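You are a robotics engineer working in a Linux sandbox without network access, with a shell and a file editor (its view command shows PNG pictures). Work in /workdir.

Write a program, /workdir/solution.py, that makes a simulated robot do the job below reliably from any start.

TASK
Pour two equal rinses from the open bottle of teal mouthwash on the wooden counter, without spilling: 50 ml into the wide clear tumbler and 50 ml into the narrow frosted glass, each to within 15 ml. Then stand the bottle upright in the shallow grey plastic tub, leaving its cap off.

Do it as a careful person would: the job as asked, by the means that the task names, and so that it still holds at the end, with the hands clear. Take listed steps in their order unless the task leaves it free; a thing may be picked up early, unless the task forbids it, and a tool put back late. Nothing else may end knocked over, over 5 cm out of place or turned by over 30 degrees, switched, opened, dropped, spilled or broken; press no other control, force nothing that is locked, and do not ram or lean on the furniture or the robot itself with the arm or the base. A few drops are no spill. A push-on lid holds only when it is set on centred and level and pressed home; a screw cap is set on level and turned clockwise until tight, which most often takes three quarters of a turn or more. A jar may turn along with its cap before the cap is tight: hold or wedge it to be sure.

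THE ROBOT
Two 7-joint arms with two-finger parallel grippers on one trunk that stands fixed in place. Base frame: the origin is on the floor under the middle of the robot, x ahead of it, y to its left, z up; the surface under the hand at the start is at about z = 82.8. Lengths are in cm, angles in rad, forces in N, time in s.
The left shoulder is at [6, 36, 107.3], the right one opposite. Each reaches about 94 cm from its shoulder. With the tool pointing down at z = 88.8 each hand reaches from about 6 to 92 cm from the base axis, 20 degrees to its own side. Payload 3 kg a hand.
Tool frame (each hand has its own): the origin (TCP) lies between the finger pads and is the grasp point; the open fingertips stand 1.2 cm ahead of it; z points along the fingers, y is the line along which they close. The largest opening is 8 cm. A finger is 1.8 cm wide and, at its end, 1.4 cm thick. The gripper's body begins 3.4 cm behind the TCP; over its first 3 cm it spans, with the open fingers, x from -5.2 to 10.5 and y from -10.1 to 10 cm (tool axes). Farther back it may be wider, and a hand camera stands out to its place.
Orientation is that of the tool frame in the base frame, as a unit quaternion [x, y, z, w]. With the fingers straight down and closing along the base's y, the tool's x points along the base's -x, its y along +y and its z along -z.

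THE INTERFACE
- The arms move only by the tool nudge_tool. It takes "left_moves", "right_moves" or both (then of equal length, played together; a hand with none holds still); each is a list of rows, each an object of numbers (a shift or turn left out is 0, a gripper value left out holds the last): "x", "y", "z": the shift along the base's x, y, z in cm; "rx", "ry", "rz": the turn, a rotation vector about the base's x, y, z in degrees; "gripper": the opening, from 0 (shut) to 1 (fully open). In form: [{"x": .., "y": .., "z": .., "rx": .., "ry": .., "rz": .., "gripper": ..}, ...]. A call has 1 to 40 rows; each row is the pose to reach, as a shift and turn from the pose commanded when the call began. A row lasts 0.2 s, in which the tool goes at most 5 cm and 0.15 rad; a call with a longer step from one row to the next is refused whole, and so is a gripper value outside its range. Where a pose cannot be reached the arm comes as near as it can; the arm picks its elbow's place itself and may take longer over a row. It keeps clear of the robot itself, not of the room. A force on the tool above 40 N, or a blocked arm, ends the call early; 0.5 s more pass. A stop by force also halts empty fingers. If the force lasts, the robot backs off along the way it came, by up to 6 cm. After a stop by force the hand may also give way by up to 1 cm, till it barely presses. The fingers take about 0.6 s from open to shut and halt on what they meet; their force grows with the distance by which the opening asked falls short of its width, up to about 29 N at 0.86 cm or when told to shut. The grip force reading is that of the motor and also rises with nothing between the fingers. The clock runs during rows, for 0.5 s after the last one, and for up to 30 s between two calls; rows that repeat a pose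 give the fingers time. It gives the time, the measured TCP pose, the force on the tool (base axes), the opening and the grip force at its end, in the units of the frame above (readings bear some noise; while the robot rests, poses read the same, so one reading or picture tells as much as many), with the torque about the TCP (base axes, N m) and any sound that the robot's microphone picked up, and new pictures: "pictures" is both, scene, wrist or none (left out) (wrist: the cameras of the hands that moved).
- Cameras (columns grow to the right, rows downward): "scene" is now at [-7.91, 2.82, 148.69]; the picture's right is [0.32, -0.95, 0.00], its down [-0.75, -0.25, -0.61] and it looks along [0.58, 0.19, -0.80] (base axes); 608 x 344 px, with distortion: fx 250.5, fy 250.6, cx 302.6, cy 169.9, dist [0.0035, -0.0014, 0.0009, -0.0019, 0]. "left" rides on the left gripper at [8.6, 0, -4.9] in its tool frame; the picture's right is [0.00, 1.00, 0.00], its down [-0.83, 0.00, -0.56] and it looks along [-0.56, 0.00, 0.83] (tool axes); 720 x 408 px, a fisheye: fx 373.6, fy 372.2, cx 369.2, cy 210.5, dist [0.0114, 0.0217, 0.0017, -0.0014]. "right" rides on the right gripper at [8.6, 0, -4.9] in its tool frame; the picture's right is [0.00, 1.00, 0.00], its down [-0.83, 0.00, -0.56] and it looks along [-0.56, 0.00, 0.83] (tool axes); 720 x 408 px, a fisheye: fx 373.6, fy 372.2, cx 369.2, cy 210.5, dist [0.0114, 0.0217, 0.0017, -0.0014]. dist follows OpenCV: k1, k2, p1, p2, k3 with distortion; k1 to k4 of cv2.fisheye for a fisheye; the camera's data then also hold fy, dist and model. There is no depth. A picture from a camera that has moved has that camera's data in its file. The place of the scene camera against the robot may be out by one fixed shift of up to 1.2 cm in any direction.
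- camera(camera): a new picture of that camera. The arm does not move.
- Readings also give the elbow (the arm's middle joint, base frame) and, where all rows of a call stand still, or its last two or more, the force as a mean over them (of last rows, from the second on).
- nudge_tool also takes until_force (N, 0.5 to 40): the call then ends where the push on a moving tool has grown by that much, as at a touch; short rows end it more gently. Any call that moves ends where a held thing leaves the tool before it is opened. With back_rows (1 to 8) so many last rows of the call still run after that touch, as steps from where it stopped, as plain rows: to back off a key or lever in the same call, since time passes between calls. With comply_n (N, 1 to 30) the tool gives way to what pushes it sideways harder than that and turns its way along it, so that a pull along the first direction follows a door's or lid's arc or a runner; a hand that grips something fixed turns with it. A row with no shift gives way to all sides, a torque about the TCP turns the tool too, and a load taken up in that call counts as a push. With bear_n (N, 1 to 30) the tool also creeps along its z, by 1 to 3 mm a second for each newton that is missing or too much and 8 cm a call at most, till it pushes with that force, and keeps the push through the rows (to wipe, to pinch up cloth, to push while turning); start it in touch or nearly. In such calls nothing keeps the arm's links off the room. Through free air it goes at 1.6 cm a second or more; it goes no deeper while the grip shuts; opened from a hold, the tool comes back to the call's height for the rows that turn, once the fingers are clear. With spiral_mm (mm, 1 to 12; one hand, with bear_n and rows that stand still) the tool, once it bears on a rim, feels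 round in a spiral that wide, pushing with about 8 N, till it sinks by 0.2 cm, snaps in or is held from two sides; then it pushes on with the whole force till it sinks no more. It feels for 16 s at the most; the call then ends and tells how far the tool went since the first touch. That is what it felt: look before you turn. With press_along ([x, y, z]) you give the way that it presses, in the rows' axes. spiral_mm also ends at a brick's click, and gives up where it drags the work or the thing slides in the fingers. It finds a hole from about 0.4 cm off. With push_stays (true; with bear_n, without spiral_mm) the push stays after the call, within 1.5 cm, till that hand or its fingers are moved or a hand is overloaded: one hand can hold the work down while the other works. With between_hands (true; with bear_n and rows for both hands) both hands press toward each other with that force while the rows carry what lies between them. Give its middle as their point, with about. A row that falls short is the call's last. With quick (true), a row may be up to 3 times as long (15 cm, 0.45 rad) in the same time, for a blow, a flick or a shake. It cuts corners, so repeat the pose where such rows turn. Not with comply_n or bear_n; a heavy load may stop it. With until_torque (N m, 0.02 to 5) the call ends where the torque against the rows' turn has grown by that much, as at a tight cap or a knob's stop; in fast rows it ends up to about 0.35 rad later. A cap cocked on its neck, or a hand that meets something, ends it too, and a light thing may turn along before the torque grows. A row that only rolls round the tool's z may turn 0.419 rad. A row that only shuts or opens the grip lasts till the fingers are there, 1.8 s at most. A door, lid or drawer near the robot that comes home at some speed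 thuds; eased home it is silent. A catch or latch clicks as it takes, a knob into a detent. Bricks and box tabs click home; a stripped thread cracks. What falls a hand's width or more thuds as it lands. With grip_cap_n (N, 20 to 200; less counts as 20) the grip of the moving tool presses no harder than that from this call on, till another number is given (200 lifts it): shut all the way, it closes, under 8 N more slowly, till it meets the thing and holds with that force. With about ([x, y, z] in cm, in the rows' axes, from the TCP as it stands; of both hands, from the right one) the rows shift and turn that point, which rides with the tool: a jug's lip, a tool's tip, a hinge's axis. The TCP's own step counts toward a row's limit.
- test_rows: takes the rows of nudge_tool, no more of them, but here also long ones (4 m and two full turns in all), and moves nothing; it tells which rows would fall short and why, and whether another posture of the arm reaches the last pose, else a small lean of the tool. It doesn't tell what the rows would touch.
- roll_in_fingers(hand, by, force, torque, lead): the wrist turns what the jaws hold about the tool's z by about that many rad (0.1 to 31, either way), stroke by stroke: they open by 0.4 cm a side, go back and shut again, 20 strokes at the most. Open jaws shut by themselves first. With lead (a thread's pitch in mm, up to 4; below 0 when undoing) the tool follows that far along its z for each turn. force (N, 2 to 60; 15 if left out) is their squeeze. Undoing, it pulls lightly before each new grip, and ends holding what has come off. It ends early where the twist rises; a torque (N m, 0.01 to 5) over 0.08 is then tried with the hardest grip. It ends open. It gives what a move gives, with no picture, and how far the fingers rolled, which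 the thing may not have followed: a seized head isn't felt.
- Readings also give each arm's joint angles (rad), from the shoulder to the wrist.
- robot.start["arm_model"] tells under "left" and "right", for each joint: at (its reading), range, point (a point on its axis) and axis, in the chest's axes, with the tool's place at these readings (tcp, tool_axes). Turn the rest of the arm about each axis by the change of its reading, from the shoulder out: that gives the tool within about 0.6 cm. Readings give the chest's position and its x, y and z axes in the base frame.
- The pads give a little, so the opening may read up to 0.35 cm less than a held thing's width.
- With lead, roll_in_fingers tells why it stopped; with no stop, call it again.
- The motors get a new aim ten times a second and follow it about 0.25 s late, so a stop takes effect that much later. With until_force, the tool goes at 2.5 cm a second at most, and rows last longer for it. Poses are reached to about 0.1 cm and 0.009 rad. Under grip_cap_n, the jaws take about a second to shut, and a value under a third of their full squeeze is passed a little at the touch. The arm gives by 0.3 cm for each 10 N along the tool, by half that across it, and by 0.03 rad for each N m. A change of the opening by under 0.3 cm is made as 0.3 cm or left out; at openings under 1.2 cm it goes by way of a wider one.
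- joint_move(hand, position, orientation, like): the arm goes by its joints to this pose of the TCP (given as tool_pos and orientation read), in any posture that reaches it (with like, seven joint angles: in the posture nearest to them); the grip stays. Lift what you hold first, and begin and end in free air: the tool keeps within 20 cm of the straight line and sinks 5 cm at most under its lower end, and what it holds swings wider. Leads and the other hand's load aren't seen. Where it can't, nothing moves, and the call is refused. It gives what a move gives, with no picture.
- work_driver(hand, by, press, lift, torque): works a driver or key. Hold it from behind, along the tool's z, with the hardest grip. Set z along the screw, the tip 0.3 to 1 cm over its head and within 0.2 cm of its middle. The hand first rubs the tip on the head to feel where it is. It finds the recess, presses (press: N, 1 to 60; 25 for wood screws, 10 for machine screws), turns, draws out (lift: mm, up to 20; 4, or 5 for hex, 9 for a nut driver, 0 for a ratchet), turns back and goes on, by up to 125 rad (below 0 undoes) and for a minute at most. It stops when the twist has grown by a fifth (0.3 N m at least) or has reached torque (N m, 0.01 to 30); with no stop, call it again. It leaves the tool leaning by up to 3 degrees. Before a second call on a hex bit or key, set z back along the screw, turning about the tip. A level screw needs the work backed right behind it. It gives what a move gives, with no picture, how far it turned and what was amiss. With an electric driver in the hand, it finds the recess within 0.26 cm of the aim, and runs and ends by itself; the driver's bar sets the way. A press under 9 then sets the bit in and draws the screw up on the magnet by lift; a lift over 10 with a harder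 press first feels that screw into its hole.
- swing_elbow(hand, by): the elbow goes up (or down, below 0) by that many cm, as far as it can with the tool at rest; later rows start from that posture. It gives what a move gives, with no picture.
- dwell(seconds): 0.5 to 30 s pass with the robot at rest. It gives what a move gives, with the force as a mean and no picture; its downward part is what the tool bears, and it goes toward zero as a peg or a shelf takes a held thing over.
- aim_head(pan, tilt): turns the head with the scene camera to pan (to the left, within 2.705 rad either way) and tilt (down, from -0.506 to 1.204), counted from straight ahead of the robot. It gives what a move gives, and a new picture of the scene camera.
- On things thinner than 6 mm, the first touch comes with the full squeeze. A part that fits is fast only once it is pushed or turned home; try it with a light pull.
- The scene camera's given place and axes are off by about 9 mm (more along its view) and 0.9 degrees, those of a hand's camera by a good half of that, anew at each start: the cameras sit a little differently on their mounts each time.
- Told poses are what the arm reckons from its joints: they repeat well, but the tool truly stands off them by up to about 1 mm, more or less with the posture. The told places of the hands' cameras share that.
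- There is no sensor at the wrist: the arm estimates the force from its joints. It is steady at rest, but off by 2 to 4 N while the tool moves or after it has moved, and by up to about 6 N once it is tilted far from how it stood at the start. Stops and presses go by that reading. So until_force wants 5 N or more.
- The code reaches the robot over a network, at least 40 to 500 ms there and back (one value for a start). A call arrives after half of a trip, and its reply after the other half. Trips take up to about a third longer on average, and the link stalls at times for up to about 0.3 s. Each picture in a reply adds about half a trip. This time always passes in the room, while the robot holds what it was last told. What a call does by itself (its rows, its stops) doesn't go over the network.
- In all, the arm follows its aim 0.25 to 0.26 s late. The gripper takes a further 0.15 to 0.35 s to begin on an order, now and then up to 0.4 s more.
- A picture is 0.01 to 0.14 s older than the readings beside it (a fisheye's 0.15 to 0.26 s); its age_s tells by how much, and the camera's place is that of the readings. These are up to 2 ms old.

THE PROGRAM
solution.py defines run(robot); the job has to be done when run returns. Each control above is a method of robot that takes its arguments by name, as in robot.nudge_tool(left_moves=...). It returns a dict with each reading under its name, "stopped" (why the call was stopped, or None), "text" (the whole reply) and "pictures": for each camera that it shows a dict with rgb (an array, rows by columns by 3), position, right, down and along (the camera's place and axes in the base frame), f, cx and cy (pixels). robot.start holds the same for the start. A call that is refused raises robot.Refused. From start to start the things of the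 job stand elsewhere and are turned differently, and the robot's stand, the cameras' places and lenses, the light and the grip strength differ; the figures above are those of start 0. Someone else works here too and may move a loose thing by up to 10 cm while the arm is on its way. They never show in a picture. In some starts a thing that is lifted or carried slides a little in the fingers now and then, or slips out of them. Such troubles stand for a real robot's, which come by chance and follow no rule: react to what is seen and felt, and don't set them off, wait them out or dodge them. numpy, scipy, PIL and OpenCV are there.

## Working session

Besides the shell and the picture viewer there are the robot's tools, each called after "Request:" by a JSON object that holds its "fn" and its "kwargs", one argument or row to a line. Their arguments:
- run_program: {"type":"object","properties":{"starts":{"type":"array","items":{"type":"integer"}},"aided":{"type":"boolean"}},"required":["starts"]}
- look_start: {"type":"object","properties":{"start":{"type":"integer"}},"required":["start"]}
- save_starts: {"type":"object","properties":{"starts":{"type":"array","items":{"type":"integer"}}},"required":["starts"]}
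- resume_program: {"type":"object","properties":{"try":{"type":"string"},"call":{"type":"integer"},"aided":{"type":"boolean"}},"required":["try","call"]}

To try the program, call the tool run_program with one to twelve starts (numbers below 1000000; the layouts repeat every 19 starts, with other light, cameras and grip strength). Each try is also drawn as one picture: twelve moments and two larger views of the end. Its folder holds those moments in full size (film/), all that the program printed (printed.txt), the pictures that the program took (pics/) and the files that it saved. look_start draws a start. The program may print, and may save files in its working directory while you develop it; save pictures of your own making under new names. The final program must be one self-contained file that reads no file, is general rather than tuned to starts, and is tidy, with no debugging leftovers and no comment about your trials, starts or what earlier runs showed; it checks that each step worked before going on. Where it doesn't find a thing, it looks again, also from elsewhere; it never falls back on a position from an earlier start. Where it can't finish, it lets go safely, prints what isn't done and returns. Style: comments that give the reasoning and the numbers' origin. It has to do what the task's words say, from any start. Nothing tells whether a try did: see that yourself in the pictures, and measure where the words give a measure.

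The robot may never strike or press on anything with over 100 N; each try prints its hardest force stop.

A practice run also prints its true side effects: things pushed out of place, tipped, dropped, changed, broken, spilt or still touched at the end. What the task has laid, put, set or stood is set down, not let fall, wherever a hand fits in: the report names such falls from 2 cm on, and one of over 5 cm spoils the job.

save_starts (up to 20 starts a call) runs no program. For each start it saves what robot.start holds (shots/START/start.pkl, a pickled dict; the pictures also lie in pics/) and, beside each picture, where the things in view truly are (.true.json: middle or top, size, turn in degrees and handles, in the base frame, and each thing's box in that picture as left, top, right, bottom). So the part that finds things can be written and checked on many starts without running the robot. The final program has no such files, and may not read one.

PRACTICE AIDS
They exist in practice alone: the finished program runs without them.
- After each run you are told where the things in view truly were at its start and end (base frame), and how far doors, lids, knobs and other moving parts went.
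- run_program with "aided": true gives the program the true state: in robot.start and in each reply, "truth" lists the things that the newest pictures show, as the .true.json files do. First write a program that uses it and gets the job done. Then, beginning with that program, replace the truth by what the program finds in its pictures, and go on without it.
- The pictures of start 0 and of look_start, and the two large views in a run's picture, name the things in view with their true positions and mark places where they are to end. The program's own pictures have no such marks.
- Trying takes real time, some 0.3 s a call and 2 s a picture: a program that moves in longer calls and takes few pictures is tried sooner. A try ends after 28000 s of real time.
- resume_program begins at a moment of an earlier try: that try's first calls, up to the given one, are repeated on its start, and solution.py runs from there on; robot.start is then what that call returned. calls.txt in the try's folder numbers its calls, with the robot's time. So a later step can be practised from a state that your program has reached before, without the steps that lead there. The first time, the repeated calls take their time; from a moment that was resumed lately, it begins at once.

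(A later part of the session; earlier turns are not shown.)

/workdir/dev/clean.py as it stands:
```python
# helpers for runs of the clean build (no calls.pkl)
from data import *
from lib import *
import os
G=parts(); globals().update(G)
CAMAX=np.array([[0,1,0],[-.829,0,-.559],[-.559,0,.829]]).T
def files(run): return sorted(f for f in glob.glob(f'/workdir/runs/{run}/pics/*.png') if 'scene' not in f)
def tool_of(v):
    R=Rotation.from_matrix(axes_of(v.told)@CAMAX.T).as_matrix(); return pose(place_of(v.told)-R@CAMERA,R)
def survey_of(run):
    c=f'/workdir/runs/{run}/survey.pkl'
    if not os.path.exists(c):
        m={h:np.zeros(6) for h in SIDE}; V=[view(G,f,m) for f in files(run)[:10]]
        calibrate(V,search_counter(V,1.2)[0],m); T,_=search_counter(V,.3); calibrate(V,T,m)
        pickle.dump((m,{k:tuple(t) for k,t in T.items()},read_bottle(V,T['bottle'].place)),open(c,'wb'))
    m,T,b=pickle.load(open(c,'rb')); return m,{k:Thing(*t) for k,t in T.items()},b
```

```bash
sed -n 1,420p /workdir/solution.py
```

```text
"""Pour 50 ml of mouthwash into each of two glasses, then stand the bottle in the tub.

Both hand cameras first survey the counter; the rims that they see also correct the
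cameras' mounts.  One hand then takes the flask by its flat faces and tips it forward in
small steps while the other hand's camera reads the level in the glass.  Where one grip or
one arm cannot do the next step, the bottle is stood on free wood and taken anew.

Lengths are in cm, volumes in ml, angles in degrees unless a name or comment says rad.
A pose is a 4 x 4 matrix; most functions take whole arrays of them.
"""
import itertools
from collections import Counter, namedtuple

import cv2
import numpy as np
from scipy import ndimage, optimize
from scipy.spatial.distance import cdist
from scipy.spatial.transform import Rotation

TOP = 82.8                      # height of the counter, from the robot's description
UP = np.array([0.0, 0.0, 1.0])
SIDE = {'left': 1, 'right': -1}
OTHER = {'left': 'right', 'right': 'left'}
COUNTER = (30, -55), (108, 45)  # the part of the counter that the hands can work on
RINSE = 50.0

# Sizes of the things, measured in rectified close-ups.  Heights count from the counter.
# The flask's section is a superellipse of power 4; the rows are (height, half width), and
# its half thickness is FLASK_FLAT times its half width.  A round white collar rings the neck.
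FLASK = np.array([(0.0, 3.6), (0.3, 3.8), (9.6, 3.8), (10.4, 3.55), (12.4, 1.4), (14.6, 1.4)])
FLASK_FLAT = 4.2 / 7.6
FLASK_WALL, FLASK_FLOOR = 0.12, 0.2
FLASK_SECTION = 27.3            # of its hollow, in square cm
COLLAR_HEIGHT = 12.55
TUB_FLOOR = 0.4
# Each thing as an obstacle: half length, half width, radius of its corners, height.
SOLIDS = {'tub': (8.0, 4.0, 1.0, 2.8), 'tumbler': (4.0, 4.0, 4.0, 9.2),
          'bottle': (3.8, 2.1, 1.5, 14.6), 'glass': (2.5, 2.5, 2.5, 10.5)}
# What is looked for in pictures: the height of each thing's rim and the radii of its edges.
RIMS = {'tub': (2.5, None), 'tumbler': (9.15, (3.7, 3.95)),
        'bottle': (COLLAR_HEIGHT, (1.34, 1.66)), 'glass': (10.5, (2.3, 2.5))}
# The hollow of each glass: height of its floor, radius there, growth of the radius per cm.
HOLLOWS = {'tumbler': (1.0, 3.28, 0.05), 'glass': (0.7, 1.92, 0.038)}

Thing = namedtuple('Thing', 'place yaw')


class Unfinished(Exception):
    """The job cannot go on; the text says why."""


class Setback(Exception):
    """A step did not go as planned and has to be planned anew; the text says what was noticed."""


class Missing(Setback):
    """The named thing is not where it was."""

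    def __init__(self, name, where='where it was'):
        super().__init__(f'the {name} is not {where}')
        self.name = name


# ---------------------------------------------------------------------------- geometry

def norm(v):
    return np.linalg.norm(v, axis=-1)


def unit(v):
    return v / (norm(v)[..., None] + 1e-12)


def dot(a, b):
    return (a * b).sum(-1)


def across(v, axis):
    """The part of v at right angles to the axis."""
    return v - axis * dot(v, axis)[..., None]


def heading(azimuth):
    a = np.radians(azimuth)
    return np.stack([np.cos(a), np.sin(a), 0 * a], -1)


def azimuth_of(v):
    return np.degrees(np.arctan2(v[..., 1], v[..., 0]))


def wrap(angle, period=360.0):
    return (angle + period / 2) % period - period / 2


def spaced(low, high, step):
    """Values from low to high, both included, about a step apart."""
    return np.linspace(low, high, round((high - low) / step) + 1)


def grid(*values):
    """All combinations of the values, as one flat array for each."""
    return [v.ravel() for v in np.meshgrid(*(np.array(v, float) for v in values), indexing='ij')]


def batches(array):
    """The rows, up to 1000 at a time, so that what is worked out for each of them fits into memory."""
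    return np.array_split(array, len(array) // 1000 + 1)


def turn(vector):
    """Rotation matrices of rotation vectors."""
    v = np.asarray(vector, float)
    return Rotation.from_rotvec(v.reshape(-1, 3), degrees=True).as_matrix().reshape(v.shape + (3,))


def turn_of(matrix):
    return Rotation.from_matrix(matrix).as_rotvec(degrees=True)


def about(axis, angle):
    """Rotation matrices about the y (1) or z (2) axis."""
    return turn(np.multiply.outer(angle, np.eye(3)[axis]))


def apply(matrix, points):
    """Turn the points (k, 3) by each of the matrices (..., 3, 3)."""
    return points @ np.swapaxes(matrix, -1, -2)


def pose(place, axes):
    out = np.zeros(np.broadcast_shapes(np.shape(place)[:-1], axes.shape[:-2]) + (4, 4))
    out[..., :3, :3], out[..., :3, 3], out[..., 3, 3] = axes, place, 1
    return out


def place_of(poses):
    return poses[..., :3, 3]


def axes_of(poses):
    return poses[..., :3, :3]


def tilt_of(body):
    return np.degrees(np.arccos(np.clip(body[2, 2], -1, 1)))


def shifted(poses, by):
    return pose(place_of(poses) + by, axes_of(poses))


def carry(poses, points):
    """Where the points (k, 3) of a body are in each of its poses."""
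    return apply(axes_of(poses), points) + place_of(poses)[..., None, :]


def standing(thing):
    return pose(thing.place, about(2, thing.yaw))


def tool_axes(azimuth, pitch):
    """Fingers that point to this azimuth, by pitch below the level, the camera over or ahead of them."""
    return about(2, azimuth) @ about(1, pitch) @ np.array([[0, 0, 1], [0, -1, 0], [1, 0, 0.0]])


def descend(misfit, first, steps, fine):
    """The nearest minimum of a function that has no usable slope."""
    simplex = np.array(first, float) + np.vstack([np.zeros(len(steps)), np.diag(steps)])
    options = dict(initial_simplex=simplex, xatol=fine, fatol=np.inf)
    return optimize.minimize(misfit, simplex[0], method='Nelder-Mead', options=options).x


def superellipse(half_x, half_y, power, count):
    """Points on such an outline in the plane z = 0, about evenly spaced, and their normals."""
    d = heading(np.arange(count) * 360.0 / count) * [half_x, half_y, 0]
    points = d / ((np.abs(d[:, :2] / [half_x, half_y]) ** power).sum(1) ** (1 / power))[:, None]
    normals = np.sign(points) * np.abs(points) ** (power - 1) / np.array([half_x, half_y, 1]) ** power
    return points, unit(normals)


def flask_ring(height, count=24, inset=0.0):
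    half = np.interp(height, *FLASK.T)
    return superellipse(half - inset, half * FLASK_FLAT - inset, 4, count)[0] + height * UP


def rim_outline(name, yaw=0.0):
    """Points on the edges of a thing's rim, about its middle, and their normals."""
    if name == 'tub':
        # A rounded rectangle, with a wall of 0.3 cm; the long side lies along yaw.
        edges = [superellipse(*(np.array(SOLIDS[name][:2]) - wall), 9, 200) for wall in (0.05, 0.35)]
    else:
        edges = [superellipse(r, r, 2, 96) for r in RIMS[name][1]]
    return tuple(apply(about(2, yaw), np.vstack(part)) for part in zip(*edges))


def corner(a, b):
    """Distance from a body, given the distances from two of its faces that meet at right angles."""
    return np.hypot(np.maximum(a, 0), np.maximum(b, 0)) + np.minimum(np.maximum(a, b), 0)


def gap_to(name, thing, points):
    """Distance of the points from a standing thing; below 0 inside it."""
    length, width, rounding, height = SOLIDS[name]
    local = np.abs((points - thing.place) @ about(2, thing.yaw))
    beside = corner(local[..., 0] - length + rounding, local[..., 1] - width + rounding) - rounding
    return corner(beside, points[..., 2] - TOP - height)


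# ---------------------------------------------------------------------------- pictures

class View:
    """A hand camera's picture.  mount, shared by all views of that camera, corrects its told
    pose by a shift (cm) and a turn (degrees) in the camera's own axes."""

    def __init__(self, picture, mount):
        self.rgb = picture['rgb'].astype(np.float32)
        # On this scale a change by the same share counts the same, in light or in shade.
        self.tones = np.log(self.rgb + 20)
        # By what share green exceeds red: about 0.15 on mouthwash, 0 on grey, -0.2 on wood.
        self.tealness = (self.rgb[..., 1] - self.rgb[..., 0]) / (self.rgb[..., 1] + self.rgb[..., 0] + 20)
        self.blurred = {}
        self.mount = mount
        self.told = pose(picture['position'], np.column_stack([picture[k] for k in ('right', 'down', 'along')]))
        self.focal = np.array([picture['f'], picture['fy']])
        self.middle = np.array([picture['cx'], picture['cy']])
        self.series = np.r_[np.array(picture['dist'])[::-1], 1.0]

    def pose(self):
        return self.told @ pose(self.mount[:3], turn(self.mount[3:]))

    def project(self, points):
        camera = self.pose()
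        p = (points - place_of(camera)) @ axes_of(camera)
        radius = np.hypot(p[..., 0], p[..., 1]) + 1e-9
        angle = np.arctan2(radius, p[..., 2])
        stretch = angle * np.polyval(self.series, np.minimum(angle, 1.5) ** 2) / radius
        return p[..., :2] * stretch[..., None] * self.focal + self.middle

    def shows(self, pixels, border=2):
        size = np.array(self.rgb.shape[1::-1])
        return ((pixels > border) & (pixels < size - 1 - border)).all(-1)

    def covered(self, row_sums, points):
        """The sum of an image inside the outline of the convex body with these corners, to a
        fraction of a pixel.  row_sums is the image summed up along its rows (Green's theorem)."""
        hull = cv2.convexHull(self.project(points).astype(np.float32))[:, 0]
        steps = np.roll(hull, -1, 0) - hull
        parts = (np.arange(24) + 0.5) / 24
        path = hull[:, None] + steps[:, None] * parts[:, None] - [0.5, 0]
        sums = ndimage.map_coordinates(row_sums, [path[..., 1], path[..., 0]], order=1, mode='nearest')
        return float(sums.mean(1) @ steps[:, 1])

    def steps(self, curves, blur):
        """How the tones change across each piece of these curves (n, k, 3), from right to left."""
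        pixels = self.project(curves)
        middles = (pixels[:, 1:] + pixels[:, :-1]) / 2
        aside = 1.5 * blur * unit(np.diff(pixels, axis=1))[..., ::-1] * [1, -1]
        image = cv2.GaussianBlur(self.tones, (0, 0), blur) if blur not in self.blurred else self.blurred[blur]
        self.blurred[blur] = image
        return (sample(image, middles + aside) - sample(image, middles - aside)) * self.shows(middles)[..., None]

    def wood(self):
        """Where the picture shows the counter: the hue of most of its orange pixels, in light or
        in shade.  Tiles and basin, even where the wood colours them, are bluer by over 0.08."""
        r, g, b = np.moveaxis(cv2.GaussianBlur(self.rgb, (0, 0), 1.0), -1, 0) + 1
        green, blue = g / r, b / r
        orange = (r > 60) & (green < 0.8) & (blue < 0.6)
        if orange.sum() < 1000:
            return np.zeros_like(orange)
        return (r > 22) & (np.abs(green - np.median(green[orange])) < 0.08) & (blue < np.median(blue[orange]) + 0.08)


def sample(image, pixels):
    """The image at these pixels (rows, columns, 2)."""
    p = pixels.astype(np.float32)
    return cv2.remap(image, p[..., 0], p[..., 1], cv2.INTER_LINEAR, borderMode=cv2.BORDER_REPLICATE)


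class Sheet:
    """A level grid of points with the given spacing: rows run along x, columns along y."""

    def __init__(self, low, high, step):
        self.low, self.step = np.array(low[:2], float), step
        x, y = (np.arange(a, b + step / 2, step) for a, b in zip(low[:2], high[:2]))
        self.xy = np.stack(np.meshgrid(x, y, indexing='ij'), -1)

    def at(self, z):
        return np.dstack([self.xy, np.full(self.xy.shape[:2], z)])

    def within(self, distance, of):
        return norm(self.xy - of[:2]) <= distance

    def peak(self, score):
        """The place and value of the highest score, refined by a parabola."""
        i = np.array(np.unravel_index(np.argmax(score), score.shape))
        value, offset = score[tuple(i)], np.zeros(2)
        for axis, d in enumerate(np.eye(2, dtype=int)):
            if 0 < i[axis] < score.shape[axis] - 1:
                before, after = score[tuple(i - d)], score[tuple(i + d)]
                offset[axis] = (before - after) / (2 * (before - 2 * value + after) - 1e-9)
        return self.low + (i + offset) * self.step, float(value)


def edge_field(view, points, step):
    """For each point of a grid, (cos, sin) of twice the direction of the edge seen there: of
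    length 1 at a clear edge, 0 where there is none.  Doubling the angle makes light and dark
    rims, lines and steps all count alike, as glass shows them on changing backgrounds.
    An edge is clear if the tone changes by more than about 12 % per cm."""
    pixels = view.project(points)
    image = cv2.GaussianBlur(sample(view.tones, pixels), (0, 0), min(0.09 / step, 1.0))
    a, b = (cv2.Sobel(image, cv2.CV_32F, dx, 1 - dx, scale=1 / 8) for dx in (0, 1))
    aa, bb, ab = dot(a, a), dot(b, b), dot(a, b)
    weight = view.shows(pixels) / (aa + bb + (0.12 * step) ** 2)
    return (np.dstack([aa - bb, 2 * ab]) * weight[..., None]).astype(np.float32)


def rim_field(view, sheet, name):
    return edge_field(view, sheet.at(TOP + RIMS[name][0]), sheet.step)


def rim_score(field, sheet, name, yaw=0.0):
    """For each place, how well the edges follow the thing's rim standing there: up to 1."""
    points, normals = rim_outline(name, yaw)
    reach = int(np.abs(points).max() / sheet.step) + 2
    cells = points[:, :2] / sheet.step + reach
    doubled = heading(2 * azimuth_of(normals))[:, :2] / len(points)
    kernel = np.zeros((2 * reach + 1, 2 * reach + 1, 2), np.float32)
    for neighbour in itertools.product((0, 1), repeat=2):
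        cell = np.floor(cells).astype(int) + neighbour
        np.add.at(kernel, tuple(cell.T), doubled * np.prod(1 - np.abs(cells - cell), 1)[:, None])
    return sum(cv2.filter2D(field[..., k], -1, kernel[..., k], borderType=cv2.BORDER_CONSTANT) for k in (0, 1))


def sight(view, name, thing, within):
    """The best match for a thing's rim within that distance of its place: (place, score)."""
    room = within + SOLIDS[name][0] + 2
    sheet = Sheet(thing.place - room, thing.place + room, 0.1)
    score = rim_score(rim_field(view, sheet, name), sheet, name, thing.yaw)
    rough, best = sheet.peak(score * sheet.within(within, thing.place))
    # A blurred rim scores well over a patch of 0.5 cm; the rim stands in the middle of that.
    smooth = ndimage.gaussian_filter(score, 3) * sheet.within(0.6, rough)
    return np.r_[sheet.peak(smooth)[0], TOP], best


# ---------------------------------------------------------------------------- finding things

# The flask's outline as a camera over its mouth sees it, from the back round by the front.
SHOULDER = superellipse(3.68, 2.05, 3.45, 96)[0][np.arange(-48, 49)] + 9.6 * UP


def search(views, name, sheet, allowed, slack, yaws):
    """The allowed place at which the views, each off by up to slack, agree best on the thing's
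    rim: (thing, score).  A rim scores 0.6 to 0.9 where it stands and under 0.5 elsewhere."""
    fields = [rim_field(view, sheet, name) for view in views]
    found = []
    for yaw in yaws if name == 'tub' else (0.0,):
        scores = [ndimage.maximum_filter(rim_score(field, sheet, name, yaw), 1 + 2 * round(slack / sheet.step))
                  for field in fields]
        # Fingers and other things hide a rim in some views, so only the four best ones count.
        votes = np.sort(np.maximum(scores, 0), 0)[-4:].mean(0) * allowed
        place, rank = sheet.peak(ndimage.gaussian_filter(votes, 0.6 * slack / sheet.step))
        found.append((rank, Thing(np.r_[place, TOP], yaw), float(votes[sheet.within(0.5, place)].max())))
    return max(found, key=lambda f: f[0])[1:]


def search_counter(views, slack):
    """The best match for each thing on the whole counter, none standing in another, and its score."""
    sheet = Sheet(*COUNTER, 0.25)
    # The shoulder of the soap dispenser passes for the narrow glass's rim, but its foot is
    # green, where the empty glasses let the wood shine through.
    feet = np.median([sample(view.tealness, view.project(sheet.at(TOP + 1))) for view in views], 0)
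    things, scores = {}, {}
    for name in SOLIDS:
        allowed = ndimage.gaussian_filter(feet, 2) < 0.03 if name in HOLLOWS else np.ones(feet.shape, bool)
        for other, thing in things.items():
            allowed &= gap_to(other, thing, sheet.at(TOP)) > 1.0
        things[name], scores[name] = search(views, name, sheet, allowed, slack, np.arange(0.0, 180.0, 7.5))
    return things, scores


def search_near(views, name, thing, within):
    """The best match for a thing within that distance of where it was, and its score."""
    for reach, slack, swing in ((within, 0.4, np.arange(-90.0, 90.0, 5.0)), (0.8, 0.1, np.arange(-4.0, 4.1))):
        room = reach + SOLIDS[name][0] + 2
        sheet = Sheet(thing.place - room, thing.place + room, max(slack / 2, 0.1))
        yaws = thing.yaw + (swing if within > 2 else swing[np.abs(swing) <= 5])
        found, score = search(views, name, sheet, sheet.within(reach, thing.place), slack, yaws)
        thing = found if name == 'tub' else thing._replace(place=found.place)
    return thing, score


def calibrate(views, things, mounts):
    """Correct the mounts, and the things' places, until all views agree on the rims' middles."""
    for within in (2.0, 0.8):
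        marks = []
        for (k, name), view in itertools.product(enumerate(things), views):
            place, score = sight(view, name, things[name], within)
            if score > 0.5:
                marks.append((k, RIMS[name][0], view, view.project(place + RIMS[name][0] * UP), score))

        def misfit(x):
            for hand, mount in zip(SIDE, x[:12].reshape(2, 6)):
                mounts[hand][:] = mount
            xy = x[12:].reshape(-1, 2)
            # A clear rim is found to 0.6 pixels.  The mounts are off by about 0.5 cm and degrees.
            errors = [(view.project(np.r_[xy[k], TOP + height]) - pixel) * score / 0.5
                      for k, height, view, pixel, score in marks]
            return np.concatenate(errors + [x[:12] / 0.5])

        first = np.concatenate([mounts[hand] for hand in SIDE] + [t.place[:2] for t in things.values()])
        x = optimize.least_squares(misfit, first, loss='soft_l1', f_scale=1.5).x
        misfit(x)
        for name, xy in zip(things, x[12:].reshape(-1, 2)):
            things[name] = things[name]._replace(place=np.r_[xy, TOP])
        things['tub'] = search_near(views, 'tub', things['tub'], 0.8)[0]


def read_bottle(views, place):
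    """The yaw of the standing bottle's wide side and the level in it.  The surface of the
```

Request:
{"fn": "run_program", "kwargs": {
  "starts": [3817,3818,5700,5701,5702,5703,5704,5705,5706,5707,5708,5709]
}}

```text
start 3817: the program ran to its end; ended at 278 s after 175 calls; force stops 0; side effects: none; picture: runs/022_start3817/film.png
truly, at the start (base frame, cm): mouthwash bottle middle [67.9, -3.4, 90.1], turned -119.0 degrees; rinsing cup middle [56.8, -0.3, 87.4], turned 54.0 degrees; toothbrush glass middle [58.0, -13.0, 88.1], turned 57.0 degrees; drip tub middle [82.7, 3.0, 84.2], turned 94.0 degrees; soap dispenser pump middle [93.8, 17.0, 98.8], slid to -0.0 (shut 0.0, open 1.4)
truly, at the end (base frame, cm): mouthwash bottle middle [82.5, 3.1, 90.5], turned 9.0 degrees; rinsing cup middle [56.8, -0.3, 87.4], turned 54.0 degrees; toothbrush glass middle [58.0, -13.0, 88.1], turned 57.0 degrees; drip tub middle [82.7, 3.0, 84.2], turned 94.0 degrees
truly, parts that move: soap dispenser pump slides from 0 (shut) to 14 (open) mm: -0 at the start, -0 to -0 on the way, -0 at the end; ultraviolet box start button slides from 0 (shut) to 3 (open) mm: -0 at the start, -0 to -0 on the way, -0 at the end; ultraviolet box lid turns from 0 (shut) to 100 (open) degrees: -0 at the start, -0 to -0 on the way, -0 at the end; top vanity drawer slides from 0 (shut) to 350 (open) mm: 0 at the start, 0 to 0 on the way, 0 at the end; middle vanity drawer slides from 0 (shut) to 350 (open) mm: 0 at the start, 0 to 0 on the way, 0 at the end; battery tester test button slides from 0 (shut) to 3 (open) mm: -0 at the start, -0 to -0 on the way, -0 at the end; top right bench drawer slides from 0 (shut) to 380 (open) mm: 0 at the start, 0 to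 0 on the way, 0 at the end; basin tap lever turns from 0 (shut) to 26 (open) degrees: -0 at the start, -0 to -0 on the way, -0 at the end
The tumbler holds 46 ml.
The glass holds 51 ml.

start 3818: the program ran to its end; ended at 180 s after 94 calls; force stops 0; side effects: none; picture: runs/022_start3818/film.png
truly, at the start (base frame, cm): mouthwash bottle middle [49.1, -35.2, 90.1], turned 83.0 degrees; rinsing cup middle [66.1, -5.3, 87.4], turned 5.0 degrees; toothbrush glass middle [53.1, -7.0, 88.1], turned -52.0 degrees; drip tub middle [79.5, -20.1, 84.2], turned 13.0 degrees; soap dispenser pump middle [88.8, 17.0, 98.8], slid to -0.0 (shut 0.0, open 1.4); cleaning sponge middle [80.0, 14.0, 84.3]; ultraviolet box start button middle [76.3, 29.0, 86.1], slid to -0.0 (shut 0.0, open 0.3); soap dispenser middle [90.0, 17.0, 89.5], turned -90.0 degrees
truly, at the end (base frame, cm): mouthwash bottle middle [79.7, -19.8, 90.5], turned 113.0 degrees; rinsing cup middle [66.1, -5.3, 87.4], turned 5.0 degrees; toothbrush glass middle [53.1, -7.0, 88.1], turned -52.0 degrees; drip tub middle [79.5, -20.1, 84.2], turned 13.0 degrees
truly, parts that move: soap dispenser pump slides from 0 (shut) to 14 (open) mm: -0 at the start, -0 to -0 on the way, -0 at the end; ultraviolet box start button slides from 0 (shut) to 3 (open) mm: -0 at the start, -0 to -0 on the way, -0 at the end; ultraviolet box lid turns from 0 (shut) to 100 (open) degrees: -0 at the start, -0 to -0 on the way, -0 at the end; top vanity drawer slides from 0 (shut) to 350 (open) mm: 0 at the start, 0 to 0 on the way, 0 at the end; battery charger power switch turns from 0 (shut) to 12 (open) degrees: -0 at the start, -0 to -0 on the way, -0 at the end; battery tester test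 button slides from 0 (shut) to 3 (open) mm: -0 at the start, -0 to -0 on the way, -0 at the end
The tumbler holds 50 ml.
The glass holds 47 ml.

start 5700: the program ran to its end; ended at 188 s after 94 calls; force stops 0; side effects: none; picture: runs/022_start5700/film.png
truly, at the start (base frame, cm): mouthwash bottle middle [62.1, -20.9, 90.1], turned -1.0 degrees; rinsing cup middle [50.2, 22.3, 87.4], turned -93.0 degrees; toothbrush glass middle [61.7, 20.3, 88.1], turned 162.0 degrees; drip tub middle [55.3, -8.0, 84.2], turned -71.0 degrees; soap dispenser pump middle [83.8, 27.0, 98.8], slid to -0.0 (shut 0.0, open 1.4)
truly, at the end (base frame, cm): mouthwash bottle middle [55.4, -8.3, 90.5], turned 19.0 degrees; rinsing cup middle [50.2, 22.3, 87.4], turned -93.0 degrees; toothbrush glass middle [61.7, 20.3, 88.1], turned 162.0 degrees; drip tub middle [55.3, -8.0, 84.2], turned -71.0 degrees
truly, parts that move: soap dispenser pump slides from 0 (shut) to 14 (open) mm: -0 at the start, -0 to -0 on the way, -0 at the end; ultraviolet box start button slides from 0 (shut) to 3 (open) mm: -0 at the start, -0 to -0 on the way, -0 at the end; top vanity drawer slides from 0 (shut) to 350 (open) mm: 0 at the start, 0 to 0 on the way, 0 at the end; ultraviolet box lid turns from 0 (shut) to 100 (open) degrees: -0 at the start, -0 to -0 on the way, -0 at the end
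The tumbler holds 48 ml.
The glass holds 49 ml.

start 5701: the program ran to its end; ended at 183 s after 100 calls; force stops 0; side effects: none; picture: runs/022_start5701/film.png
truly, at the start (base frame, cm): mouthwash bottle middle [76.9, -27.3, 90.1], turned -8.0 degrees; rinsing cup middle [60.8, 7.4, 87.4], turned -55.0 degrees; toothbrush glass middle [53.3, -7.1, 88.1], turned 147.0 degrees; drip tub middle [62.7, -23.0, 84.2], turned -122.0 degrees; soap dispenser pump middle [88.8, 22.0, 98.8], slid to -0.0 (shut 0.0, open 1.4); cleaning sponge middle [80.0, 19.0, 84.3]
truly, at the end (base frame, cm): mouthwash bottle middle [62.5, -22.4, 90.5], turned -38.0 degrees; rinsing cup middle [60.8, 7.4, 87.4], turned -55.0 degrees; toothbrush glass middle [53.3, -7.1, 88.1], turned 147.0 degrees; drip tub middle [62.7, -23.0, 84.2], turned -122.0 degrees
truly, parts that move: soap dispenser pump slides from 0 (shut) to 14 (open) mm: -0 at the start, -0 to -0 on the way, -0 at the end; ultraviolet box start button slides from 0 (shut) to 3 (open) mm: -0 at the start, -0 to -0 on the way, -0 at the end; ultraviolet box lid turns from 0 (shut) to 100 (open) degrees: -0 at the start, -0 to -0 on the way, -0 at the end; top vanity drawer slides from 0 (shut) to 350 (open) mm: 0 at the start, 0 to 0 on the way, 0 at the end; basin tap lever turns from 0 (shut) to 26 (open) degrees: -0 at the start, -0 to -0 on the way, -0 at the end; battery charger power switch turns from 0 (shut) to 12 (open) degrees: -0 at the start, -0 to -0 on the way, -0 at the end
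The tumbler holds 41 ml.
The tumbler holds 48 ml.
The glass holds 49 ml.

start 5702: the program ran to its end; ended at 225 s after 143 calls; force stops 0; side effects: none; picture: runs/022_start5702/film.png
truly, at the start (base frame, cm): mouthwash bottle middle [79.9, -16.7, 90.1], turned 21.0 degrees; rinsing cup middle [55.3, 25.6, 87.4], turned 172.0 degrees; toothbrush glass middle [76.4, 22.5, 88.1], turned -135.0 degrees; drip tub middle [71.0, 11.9, 84.2], turned -77.0 degrees; roll-on deodorant middle [108.0, -25.9, 125.5], turned -98.0 degrees
truly, at the end (base frame, cm): mouthwash bottle middle [71.0, 12.2, 90.5], turned 18.0 degrees; rinsing cup middle [55.3, 25.6, 87.4], turned 172.0 degrees; toothbrush glass middle [76.4, 22.5, 88.1], turned -135.0 degrees; drip tub middle [71.0, 11.9, 84.2], turned -77.0 degrees
truly, parts that move: soap dispenser pump slides from 0 (shut) to 14 (open) mm: -0 at the start, -0 to -0 on the way, -0 at the end; ultraviolet box start button slides from 0 (shut) to 3 (open) mm: -0 at the start, -0 to -0 on the way, -0 at the end; top vanity drawer slides from 0 (shut) to 350 (open) mm: 0 at the start, 0 to 0 on the way, 0 at the end; basin tap lever turns from 0 (shut) to 26 (open) degrees: -0 at the start, -0 to -0 on the way, -0 at the end; ultraviolet box lid turns from 0 (shut) to 100 (open) degrees: -0 at the start, -0 to -0 on the way, -0 at the end; top right bench drawer slides from 0 (shut) to 380 (open) mm: 0 at the start, 0 to 0 on the way, 0 at the end; battery tester test button slides from 0 (shut) to 3 (open) mm: -0 at the start, -0 to -0 on the way, -0 at the end; battery charger power switch turns from 0 (shut) to 12 (open) degrees: -0 at the start, -0 to -0 on the way, -0 at the end
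The tumbler holds 44 ml.
The glass holds 44 ml.

start 5703: the program ran to its end; ended at 164 s after 95 calls; force stops 0; side effects: none; picture: runs/022_start5703/film.png
truly, at the start (base frame, cm): mouthwash bottle middle [68.5, -15.1, 90.1], turned -110.0 degrees; rinsing cup middle [62.3, 0.2, 87.4], turned 103.0 degrees; toothbrush glass middle [49.8, -8.0, 88.1], turned -30.0 degrees; drip tub middle [90.1, -13.3, 84.2], turned 89.0 degrees; soap dispenser pump middle [88.8, 22.0, 98.8], slid to -0.0 (shut 0.0, open 1.4)
truly, at the end (base frame, cm): mouthwash bottle middle [89.6, -13.2, 90.5], turned 174.0 degrees; rinsing cup middle [62.3, 0.2, 87.4], turned 103.0 degrees; toothbrush glass middle [49.8, -8.0, 88.1], turned -30.0 degrees; drip tub middle [90.1, -13.3, 84.2], turned 89.0 degrees
truly, parts that move: soap dispenser pump slides from 0 (shut) to 14 (open) mm: -0 at the start, -0 to -0 on the way, -0 at the end; ultraviolet box start button slides from 0 (shut) to 3 (open) mm: -0 at the start, -0 to -0 on the way, -0 at the end; ultraviolet box lid turns from 0 (shut) to 100 (open) degrees: -0 at the start, -0 to -0 on the way, -0 at the end; top vanity drawer slides from 0 (shut) to 350 (open) mm: 0 at the start, 0 to 0 on the way, 0 at the end; battery charger power switch turns from 0 (shut) to 12 (open) degrees: -0 at the start, -0 to -0 on the way, -0 at the end
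The tumbler holds 49 ml.
The glass holds 48 ml.

start 5704: the program ran to its end; ended at 156 s after 95 calls; force stops 0; side effects: none; picture: runs/022_start5704/film.png
truly, at the start (base frame, cm): mouthwash bottle middle [59.2, -0.6, 90.1], turned -110.0 degrees; rinsing cup middle [75.9, 0.6, 87.4], turned -21.0 degrees; toothbrush glass middle [44.5, 2.9, 88.1], turned -83.0 degrees; drip tub middle [69.1, -18.7, 84.2], turned -172.0 degrees; cotton bud pot middle [100.0, -30.5, 124.9], turned -85.0 degrees; hair wax jar middle [100.0, -22.1, 124.4], turned -98.0 degrees; hair clay jar middle [100.2, -15.3, 124.5], turned -98.0 degrees
truly, at the end (base frame, cm): mouthwash bottle middle [69.3, -18.0, 90.5], turned 93.0 degrees; rinsing cup middle [75.9, 0.6, 87.4], turned -21.0 degrees; toothbrush glass middle [44.5, 2.9, 88.1], turned -83.0 degrees; drip tub middle [69.1, -18.7, 84.2], turned -172.0 degrees
truly, parts that move: soap dispenser pump slides from 0 (shut) to 14 (open) mm: -0 at the start, -0 to -0 on the way, -0 at the end; ultraviolet box start button slides from 0 (shut) to 3 (open) mm: -0 at the start, -0 to -0 on the way, -0 at the end; ultraviolet box lid turns from 0 (shut) to 100 (open) degrees: -0 at the start, -0 to -0 on the way, -0 at the end; top vanity drawer slides from 0 (shut) to 350 (open) mm: 0 at the start, 0 to 0 on the way, 0 at the end; middle vanity drawer slides from 0 (shut) to 350 (open) mm: 0 at the start, 0 to 0 on the way, 0 at the end
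The tumbler holds 48 ml.
The glass holds 50 ml.

start 5705: the program ran to its end; ended at 182 s after 118 calls; force stops 0; side effects: none; picture: runs/022_start5705/film.png
truly, at the start (base frame, cm): mouthwash bottle middle [64.7, -32.6, 90.1], turned 13.0 degrees; rinsing cup middle [56.8, 1.0, 87.4], turned 118.0 degrees; toothbrush glass middle [55.2, -9.2, 88.1], turned 25.0 degrees; drip tub middle [59.4, -18.0, 84.2], turned 89.0 degrees; soap dispenser pump middle [88.8, 17.0, 98.8], slid to -0.0 (shut 0.0, open 1.4); ultraviolet box start button middle [76.3, 29.0, 86.1], slid to -0.0 (shut 0.0, open 0.3)
truly, at the end (base frame, cm): mouthwash bottle middle [59.4, -17.9, 90.5], turned -6.0 degrees; rinsing cup middle [56.8, 1.0, 87.4], turned 118.0 degrees; toothbrush glass middle [55.2, -9.2, 88.1], turned 25.0 degrees; drip tub middle [59.4, -18.0, 84.2], turned 89.0 degrees
truly, parts that move: soap dispenser pump slides from 0 (shut) to 14 (open) mm: -0 at the start, -0 to -0 on the way, -0 at the end; ultraviolet box start button slides from 0 (shut) to 3 (open) mm: -0 at the start, -0 to -0 on the way, -0 at the end; ultraviolet box lid turns from 0 (shut) to 100 (open) degrees: -0 at the start, -0 to -0 on the way, -0 at the end; top vanity drawer slides from 0 (shut) to 350 (open) mm: 0 at the start, 0 to 0 on the way, 0 at the end; basin tap lever turns from 0 (shut) to 26 (open) degrees: -0 at the start, -0 to -0 on the way, -0 at the end; top right bench drawer slides from 0 (shut) to 380 (open) mm: 0 at the start, 0 to 0 on the way, 0 at the end; battery charger power switch turns from 0 (shut) to 12 (open) degrees: -0 at the start, -0 to -0 on the way, -0 at the end
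The tumbler holds 44 ml.
The glass holds 44 ml.

start 5706: the program ran to its end; ended at 207 s after 140 calls; force stops 0; side effects: none; picture: runs/022_start5706/film.png
truly, at the start (base frame, cm): mouthwash bottle middle [58.4, -18.9, 90.1], turned -65.0 degrees; rinsing cup middle [71.2, 7.6, 87.4], turned 84.0 degrees; toothbrush glass middle [76.5, -8.5, 88.1], turned 98.0 degrees; drip tub middle [75.7, -23.1, 84.2], turned 29.0 degrees
truly, at the end (base frame, cm): mouthwash bottle middle [75.6, -23.1, 90.5], turned 113.0 degrees; rinsing cup middle [71.2, 7.6, 87.4], turned 84.0 degrees; toothbrush glass middle [76.5, -8.5, 88.1], turned 98.0 degrees; drip tub middle [75.7, -23.1, 84.2], turned 29.0 degrees
truly, parts that move: soap dispenser pump slides from 0 (shut) to 14 (open) mm: -0 at the start, -0 to -0 on the way, -0 at the end; ultraviolet box start button slides from 0 (shut) to 3 (open) mm: -0 at the start, -0 to -0 on the way, -0 at the end; ultraviolet box lid turns from 0 (shut) to 100 (open) degrees: -0 at the start, -0 to -0 on the way, -0 at the end; top vanity drawer slides from 0 (shut) to 350 (open) mm: 0 at the start, 0 to 0 on the way, 0 at the end; middle vanity drawer slides from 0 (shut) to 350 (open) mm: 0 at the start, 0 to 0 on the way, 0 at the end; battery charger power switch turns from 0 (shut) to 12 (open) degrees: -0 at the start, -0 to -0 on the way, -0 at the end; battery tester test button slides from 0 (shut) to 3 (open) mm: -0 at the start, -0 to -0 on the way, -0 at the end; top right bench drawer slides from 0 (shut) to 380 (open) mm: 0 at the start, 0 to 0 on the way, 0 at the end
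The tumbler holds 44 ml.
The glass holds 44 ml.

start 5707: the program ran to its end; ended at 227 s after 158 calls; force stops 0; side effects: none; picture: runs/022_start5707/film.png
truly, at the start (base frame, cm): mouthwash bottle middle [51.6, 7.2, 90.1], turned -173.0 degrees; rinsing cup middle [50.6, 20.2, 87.4], turned -90.0 degrees; toothbrush glass middle [65.3, 10.6, 88.1], turned 163.0 degrees; drip tub middle [63.7, -18.4, 84.2], turned 21.0 degrees
truly, at the end (base frame, cm): mouthwash bottle middle [63.4, -17.3, 90.5], turned 96.0 degrees; rinsing cup middle [50.6, 20.2, 87.4], turned -90.0 degrees; toothbrush glass middle [65.3, 10.6, 88.1], turned 163.0 degrees; drip tub middle [63.7, -18.4, 84.2], turned 21.0 degrees
truly, parts that move: soap dispenser pump slides from 0 (shut) to 14 (open) mm: -0 at the start, -0 to -0 on the way, -0 at the end; ultraviolet box start button slides from 0 (shut) to 3 (open) mm: -0 at the start, -0 to -0 on the way, -0 at the end; top vanity drawer slides from 0 (shut) to 350 (open) mm: 0 at the start, 0 to 0 on the way, 0 at the end; ultraviolet box lid turns from 0 (shut) to 100 (open) degrees: -0 at the start, -0 to -0 on the way, -0 at the end; battery charger power switch turns from 0 (shut) to 12 (open) degrees: -0 at the start, -0 to -0 on the way, -0 at the end; battery tester test button slides from 0 (shut) to 3 (open) mm: -0 at the start, -0 to -0 on the way, -0 at the end; top right bench drawer slides from 0 (shut) to 380 (open) mm: 0 at the start, 0 to 0 on the way, 0 at the end
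Setback: the bottle is not in the fingers any more.
The tumbler holds 41 ml.
The tumbler holds 51 ml.
The glass holds 40 ml.
The glass holds 49 ml.

start 5708: the program ran to its end; ended at 168 s after 107 calls; force stops 0; side effects: none; picture: runs/022_start5708/film.png
truly, at the start (base frame, cm): mouthwash bottle middle [77.3, -32.3, 90.1], turned -66.0 degrees; rinsing cup middle [57.0, -9.0, 87.4], turned 145.0 degrees; toothbrush glass middle [53.3, 17.6, 88.1], turned 179.0 degrees; drip tub middle [60.6, -27.1, 84.2], turned -98.0 degrees; soap dispenser pump middle [88.8, 17.0, 98.8], slid to -0.0 (shut 0.0, open 1.4)
truly, at the end (base frame, cm): mouthwash bottle middle [60.7, -27.1, 90.5], turned 173.0 degrees; rinsing cup middle [57.0, -9.0, 87.4], turned 145.0 degrees; toothbrush glass middle [53.3, 17.6, 88.1], turned 179.0 degrees; drip tub middle [60.6, -27.1, 84.2], turned -97.0 degrees
truly, parts that move: soap dispenser pump slides from 0 (shut) to 14 (open) mm: -0 at the start, -0 to -0 on the way, -0 at the end; ultraviolet box start button slides from 0 (shut) to 3 (open) mm: -0 at the start, -0 to -0 on the way, -0 at the end; ultraviolet box lid turns from 0 (shut) to 100 (open) degrees: -0 at the start, -0 to -0 on the way, -0 at the end; top vanity drawer slides from 0 (shut) to 350 (open) mm: 0 at the start, 0 to 0 on the way, 0 at the end; basin tap lever turns from 0 (shut) to 26 (open) degrees: -0 at the start, -0 to -0 on the way, -0 at the end; battery tester test button slides from 0 (shut) to 3 (open) mm: -0 at the start, -0 to -0 on the way, -0 at the end; top right bench drawer slides from 0 (shut) to 380 (open) mm: 0 at the start, 0 to 0 on the way, 0 at the end
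Setback: the bottle is not in the fingers any more.
Setback: the bottle is not where it was.
The tumbler holds 45 ml.
The glass holds 43 ml.

start 5709: the program ran to its end; ended at 189 s after 116 calls; force stops 0; side effects: none; picture: runs/022_start5709/film.png
truly, at the start (base frame, cm): mouthwash bottle middle [76.9, -24.9, 90.1], turned -99.0 degrees; rinsing cup middle [71.4, 2.8, 87.4], turned 65.0 degrees; toothbrush glass middle [71.3, 23.4, 88.1], turned -108.0 degrees; drip tub middle [62.5, -21.0, 84.2], turned -82.0 degrees; soap dispenser pump middle [88.8, 22.0, 98.8], slid to -0.0 (shut 0.0, open 1.4); ultraviolet box start button middle [76.3, 34.0, 86.1], slid to -0.0 (shut 0.0, open 0.3); cleaning sponge middle [80.0, 19.0, 84.3]; soap dispenser middle [90.0, 22.0, 89.5], turned -90.0 degrees
truly, at the end (base frame, cm): mouthwash bottle middle [62.6, -21.0, 90.5], turned -172.0 degrees; rinsing cup middle [71.4, 2.8, 87.4], turned 65.0 degrees; toothbrush glass middle [71.3, 23.4, 88.1], turned -108.0 degrees; drip tub middle [62.5, -21.0, 84.2], turned -82.0 degrees
truly, parts that move: soap dispenser pump slides from 0 (shut) to 14 (open) mm: -0 at the start, -0 to -0 on the way, -0 at the end; ultraviolet box start button slides from 0 (shut) to 3 (open) mm: -0 at the start, -0 to -0 on the way, -0 at the end; ultraviolet box lid turns from 0 (shut) to 100 (open) degrees: -0 at the start, -0 to -0 on the way, -0 at the end; basin tap lever turns from 0 (shut) to 26 (open) degrees: -0 at the start, -0 to -0 on the way, -0 at the end; top vanity drawer slides from 0 (shut) to 350 (open) mm: 0 at the start, 0 to 0 on the way, 0 at the end; battery charger power switch turns from 0 (shut) to 12 (open) degrees: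 -0 at the start, -0 to -0 on the way, -0 at the end; battery tester test button slides from 0 (shut) to 3 (open) mm: -0 at the start, -0 to -0 on the way, -0 at the end
The tumbler holds 48 ml.
The glass holds 49 ml.
```

```bash
cd /workdir/dev; cmp solution_022.py /workdir/solution.py && echo same; cat t65.py; python t65.py 022 3817 3818 5700 5701 5702 5703 5704 5705 5706 5707 5708 5709
```

```text
same
# volumes from the watcher's still pictures of a clean run, as close-ups with arcs: t65.py RUN starts...
from clean import *
def depth(name,v):
    f,r,g=HOLLOWS[name]; d=np.arange(0,8,.01); return np.interp(v,np.pi*(r+g*d/2)**2*d,d)
def stills(run,m,T):
    """last single picture of the watcher after a series of paired pictures"""
    F=files(run); ns=[int(os.path.basename(f)[:3]) for f in F]; paired=[ns.count(n)==2 and n>0 for n in ns]; out={}
    for i in range(1,len(F)):
        if paired[i-1] and not paired[i]:
            v=view(G,F[i],m); own=[view(G,f,m) for f in F[i-2:i] if f[-9:]!=F[i][-9:]][0]
            lip=carry(tool_of(own)@np.linalg.inv(GRIPS[0]),14.6*UP[None])[0]
            out[min(RINSES,key=lambda k:norm((T[k].place-lip)[:2]))]=v
    return out
def shot(v,name,p,label,ppc=36):
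    cam=place_of(v.pose()); away=unit((p-cam)*[1,1,0]); side=np.cross(away,UP); w=4.3; top=6 if name=='tumbler' else 7.5
    U,W=np.meshgrid(np.arange(-w,w,1/ppc),np.arange(top,top-(9 if name=='tumbler' else 9),-1/ppc))
    im=cv2.remap(v.rgb.astype(np.uint8),*np.moveaxis(v.project(p+U[...,None]*side+W[...,None]*UP).astype(np.float32),-1,0),cv2.INTER_CUBIC)
    im=(255*(im/255.)**.7).astype(np.uint8); f,r,g=HOLLOWS[name]
    for ml,c,az in((0,(255,0,0),180),(35,(255,255,0),0),(50,(255,0,255),0),(65,(255,255,0),0)):
        dd=depth(name,ml); Q=p+heading(azimuth_of(away)+az+np.r_[-60:-15:5,20:61:5])*(r+g*dd)+(f+dd)*UP; k=((p-cam)@away)/((Q-cam)@away); X=cam+(Q-cam)*k[:,None]-p
        for a,b in zip(X@side,X[:,2]):
            if 0<=int((top-b)*ppc)<len(im): im[int((top-b)*ppc),int((a+w)*ppc)-1:int((a+w)*ppc)+2]=c
    cv2.putText(im,label,(2,14),0,.5,(0,0,255)); return im
if __name__=='__main__':
    ims=[]
    for s in sys.argv[2:]:
        run=f'{sys.argv[1]}_start{s}'; m,T,b=survey_of(run); V=stills(run,m,T); P={l.split()[1]:l.split()[3] for l in open(f'/workdir/runs/{run}/printed.txt') if ' holds ' in l}
        ims.append(np.vstack([shot(V[k],k,T[k].place,f'{s} {P.get(k)}') if k in V else np.zeros((324,310,3),np.uint8) for k in RINSES]))
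    sheet('/tmp/m.png',ims,6)
```

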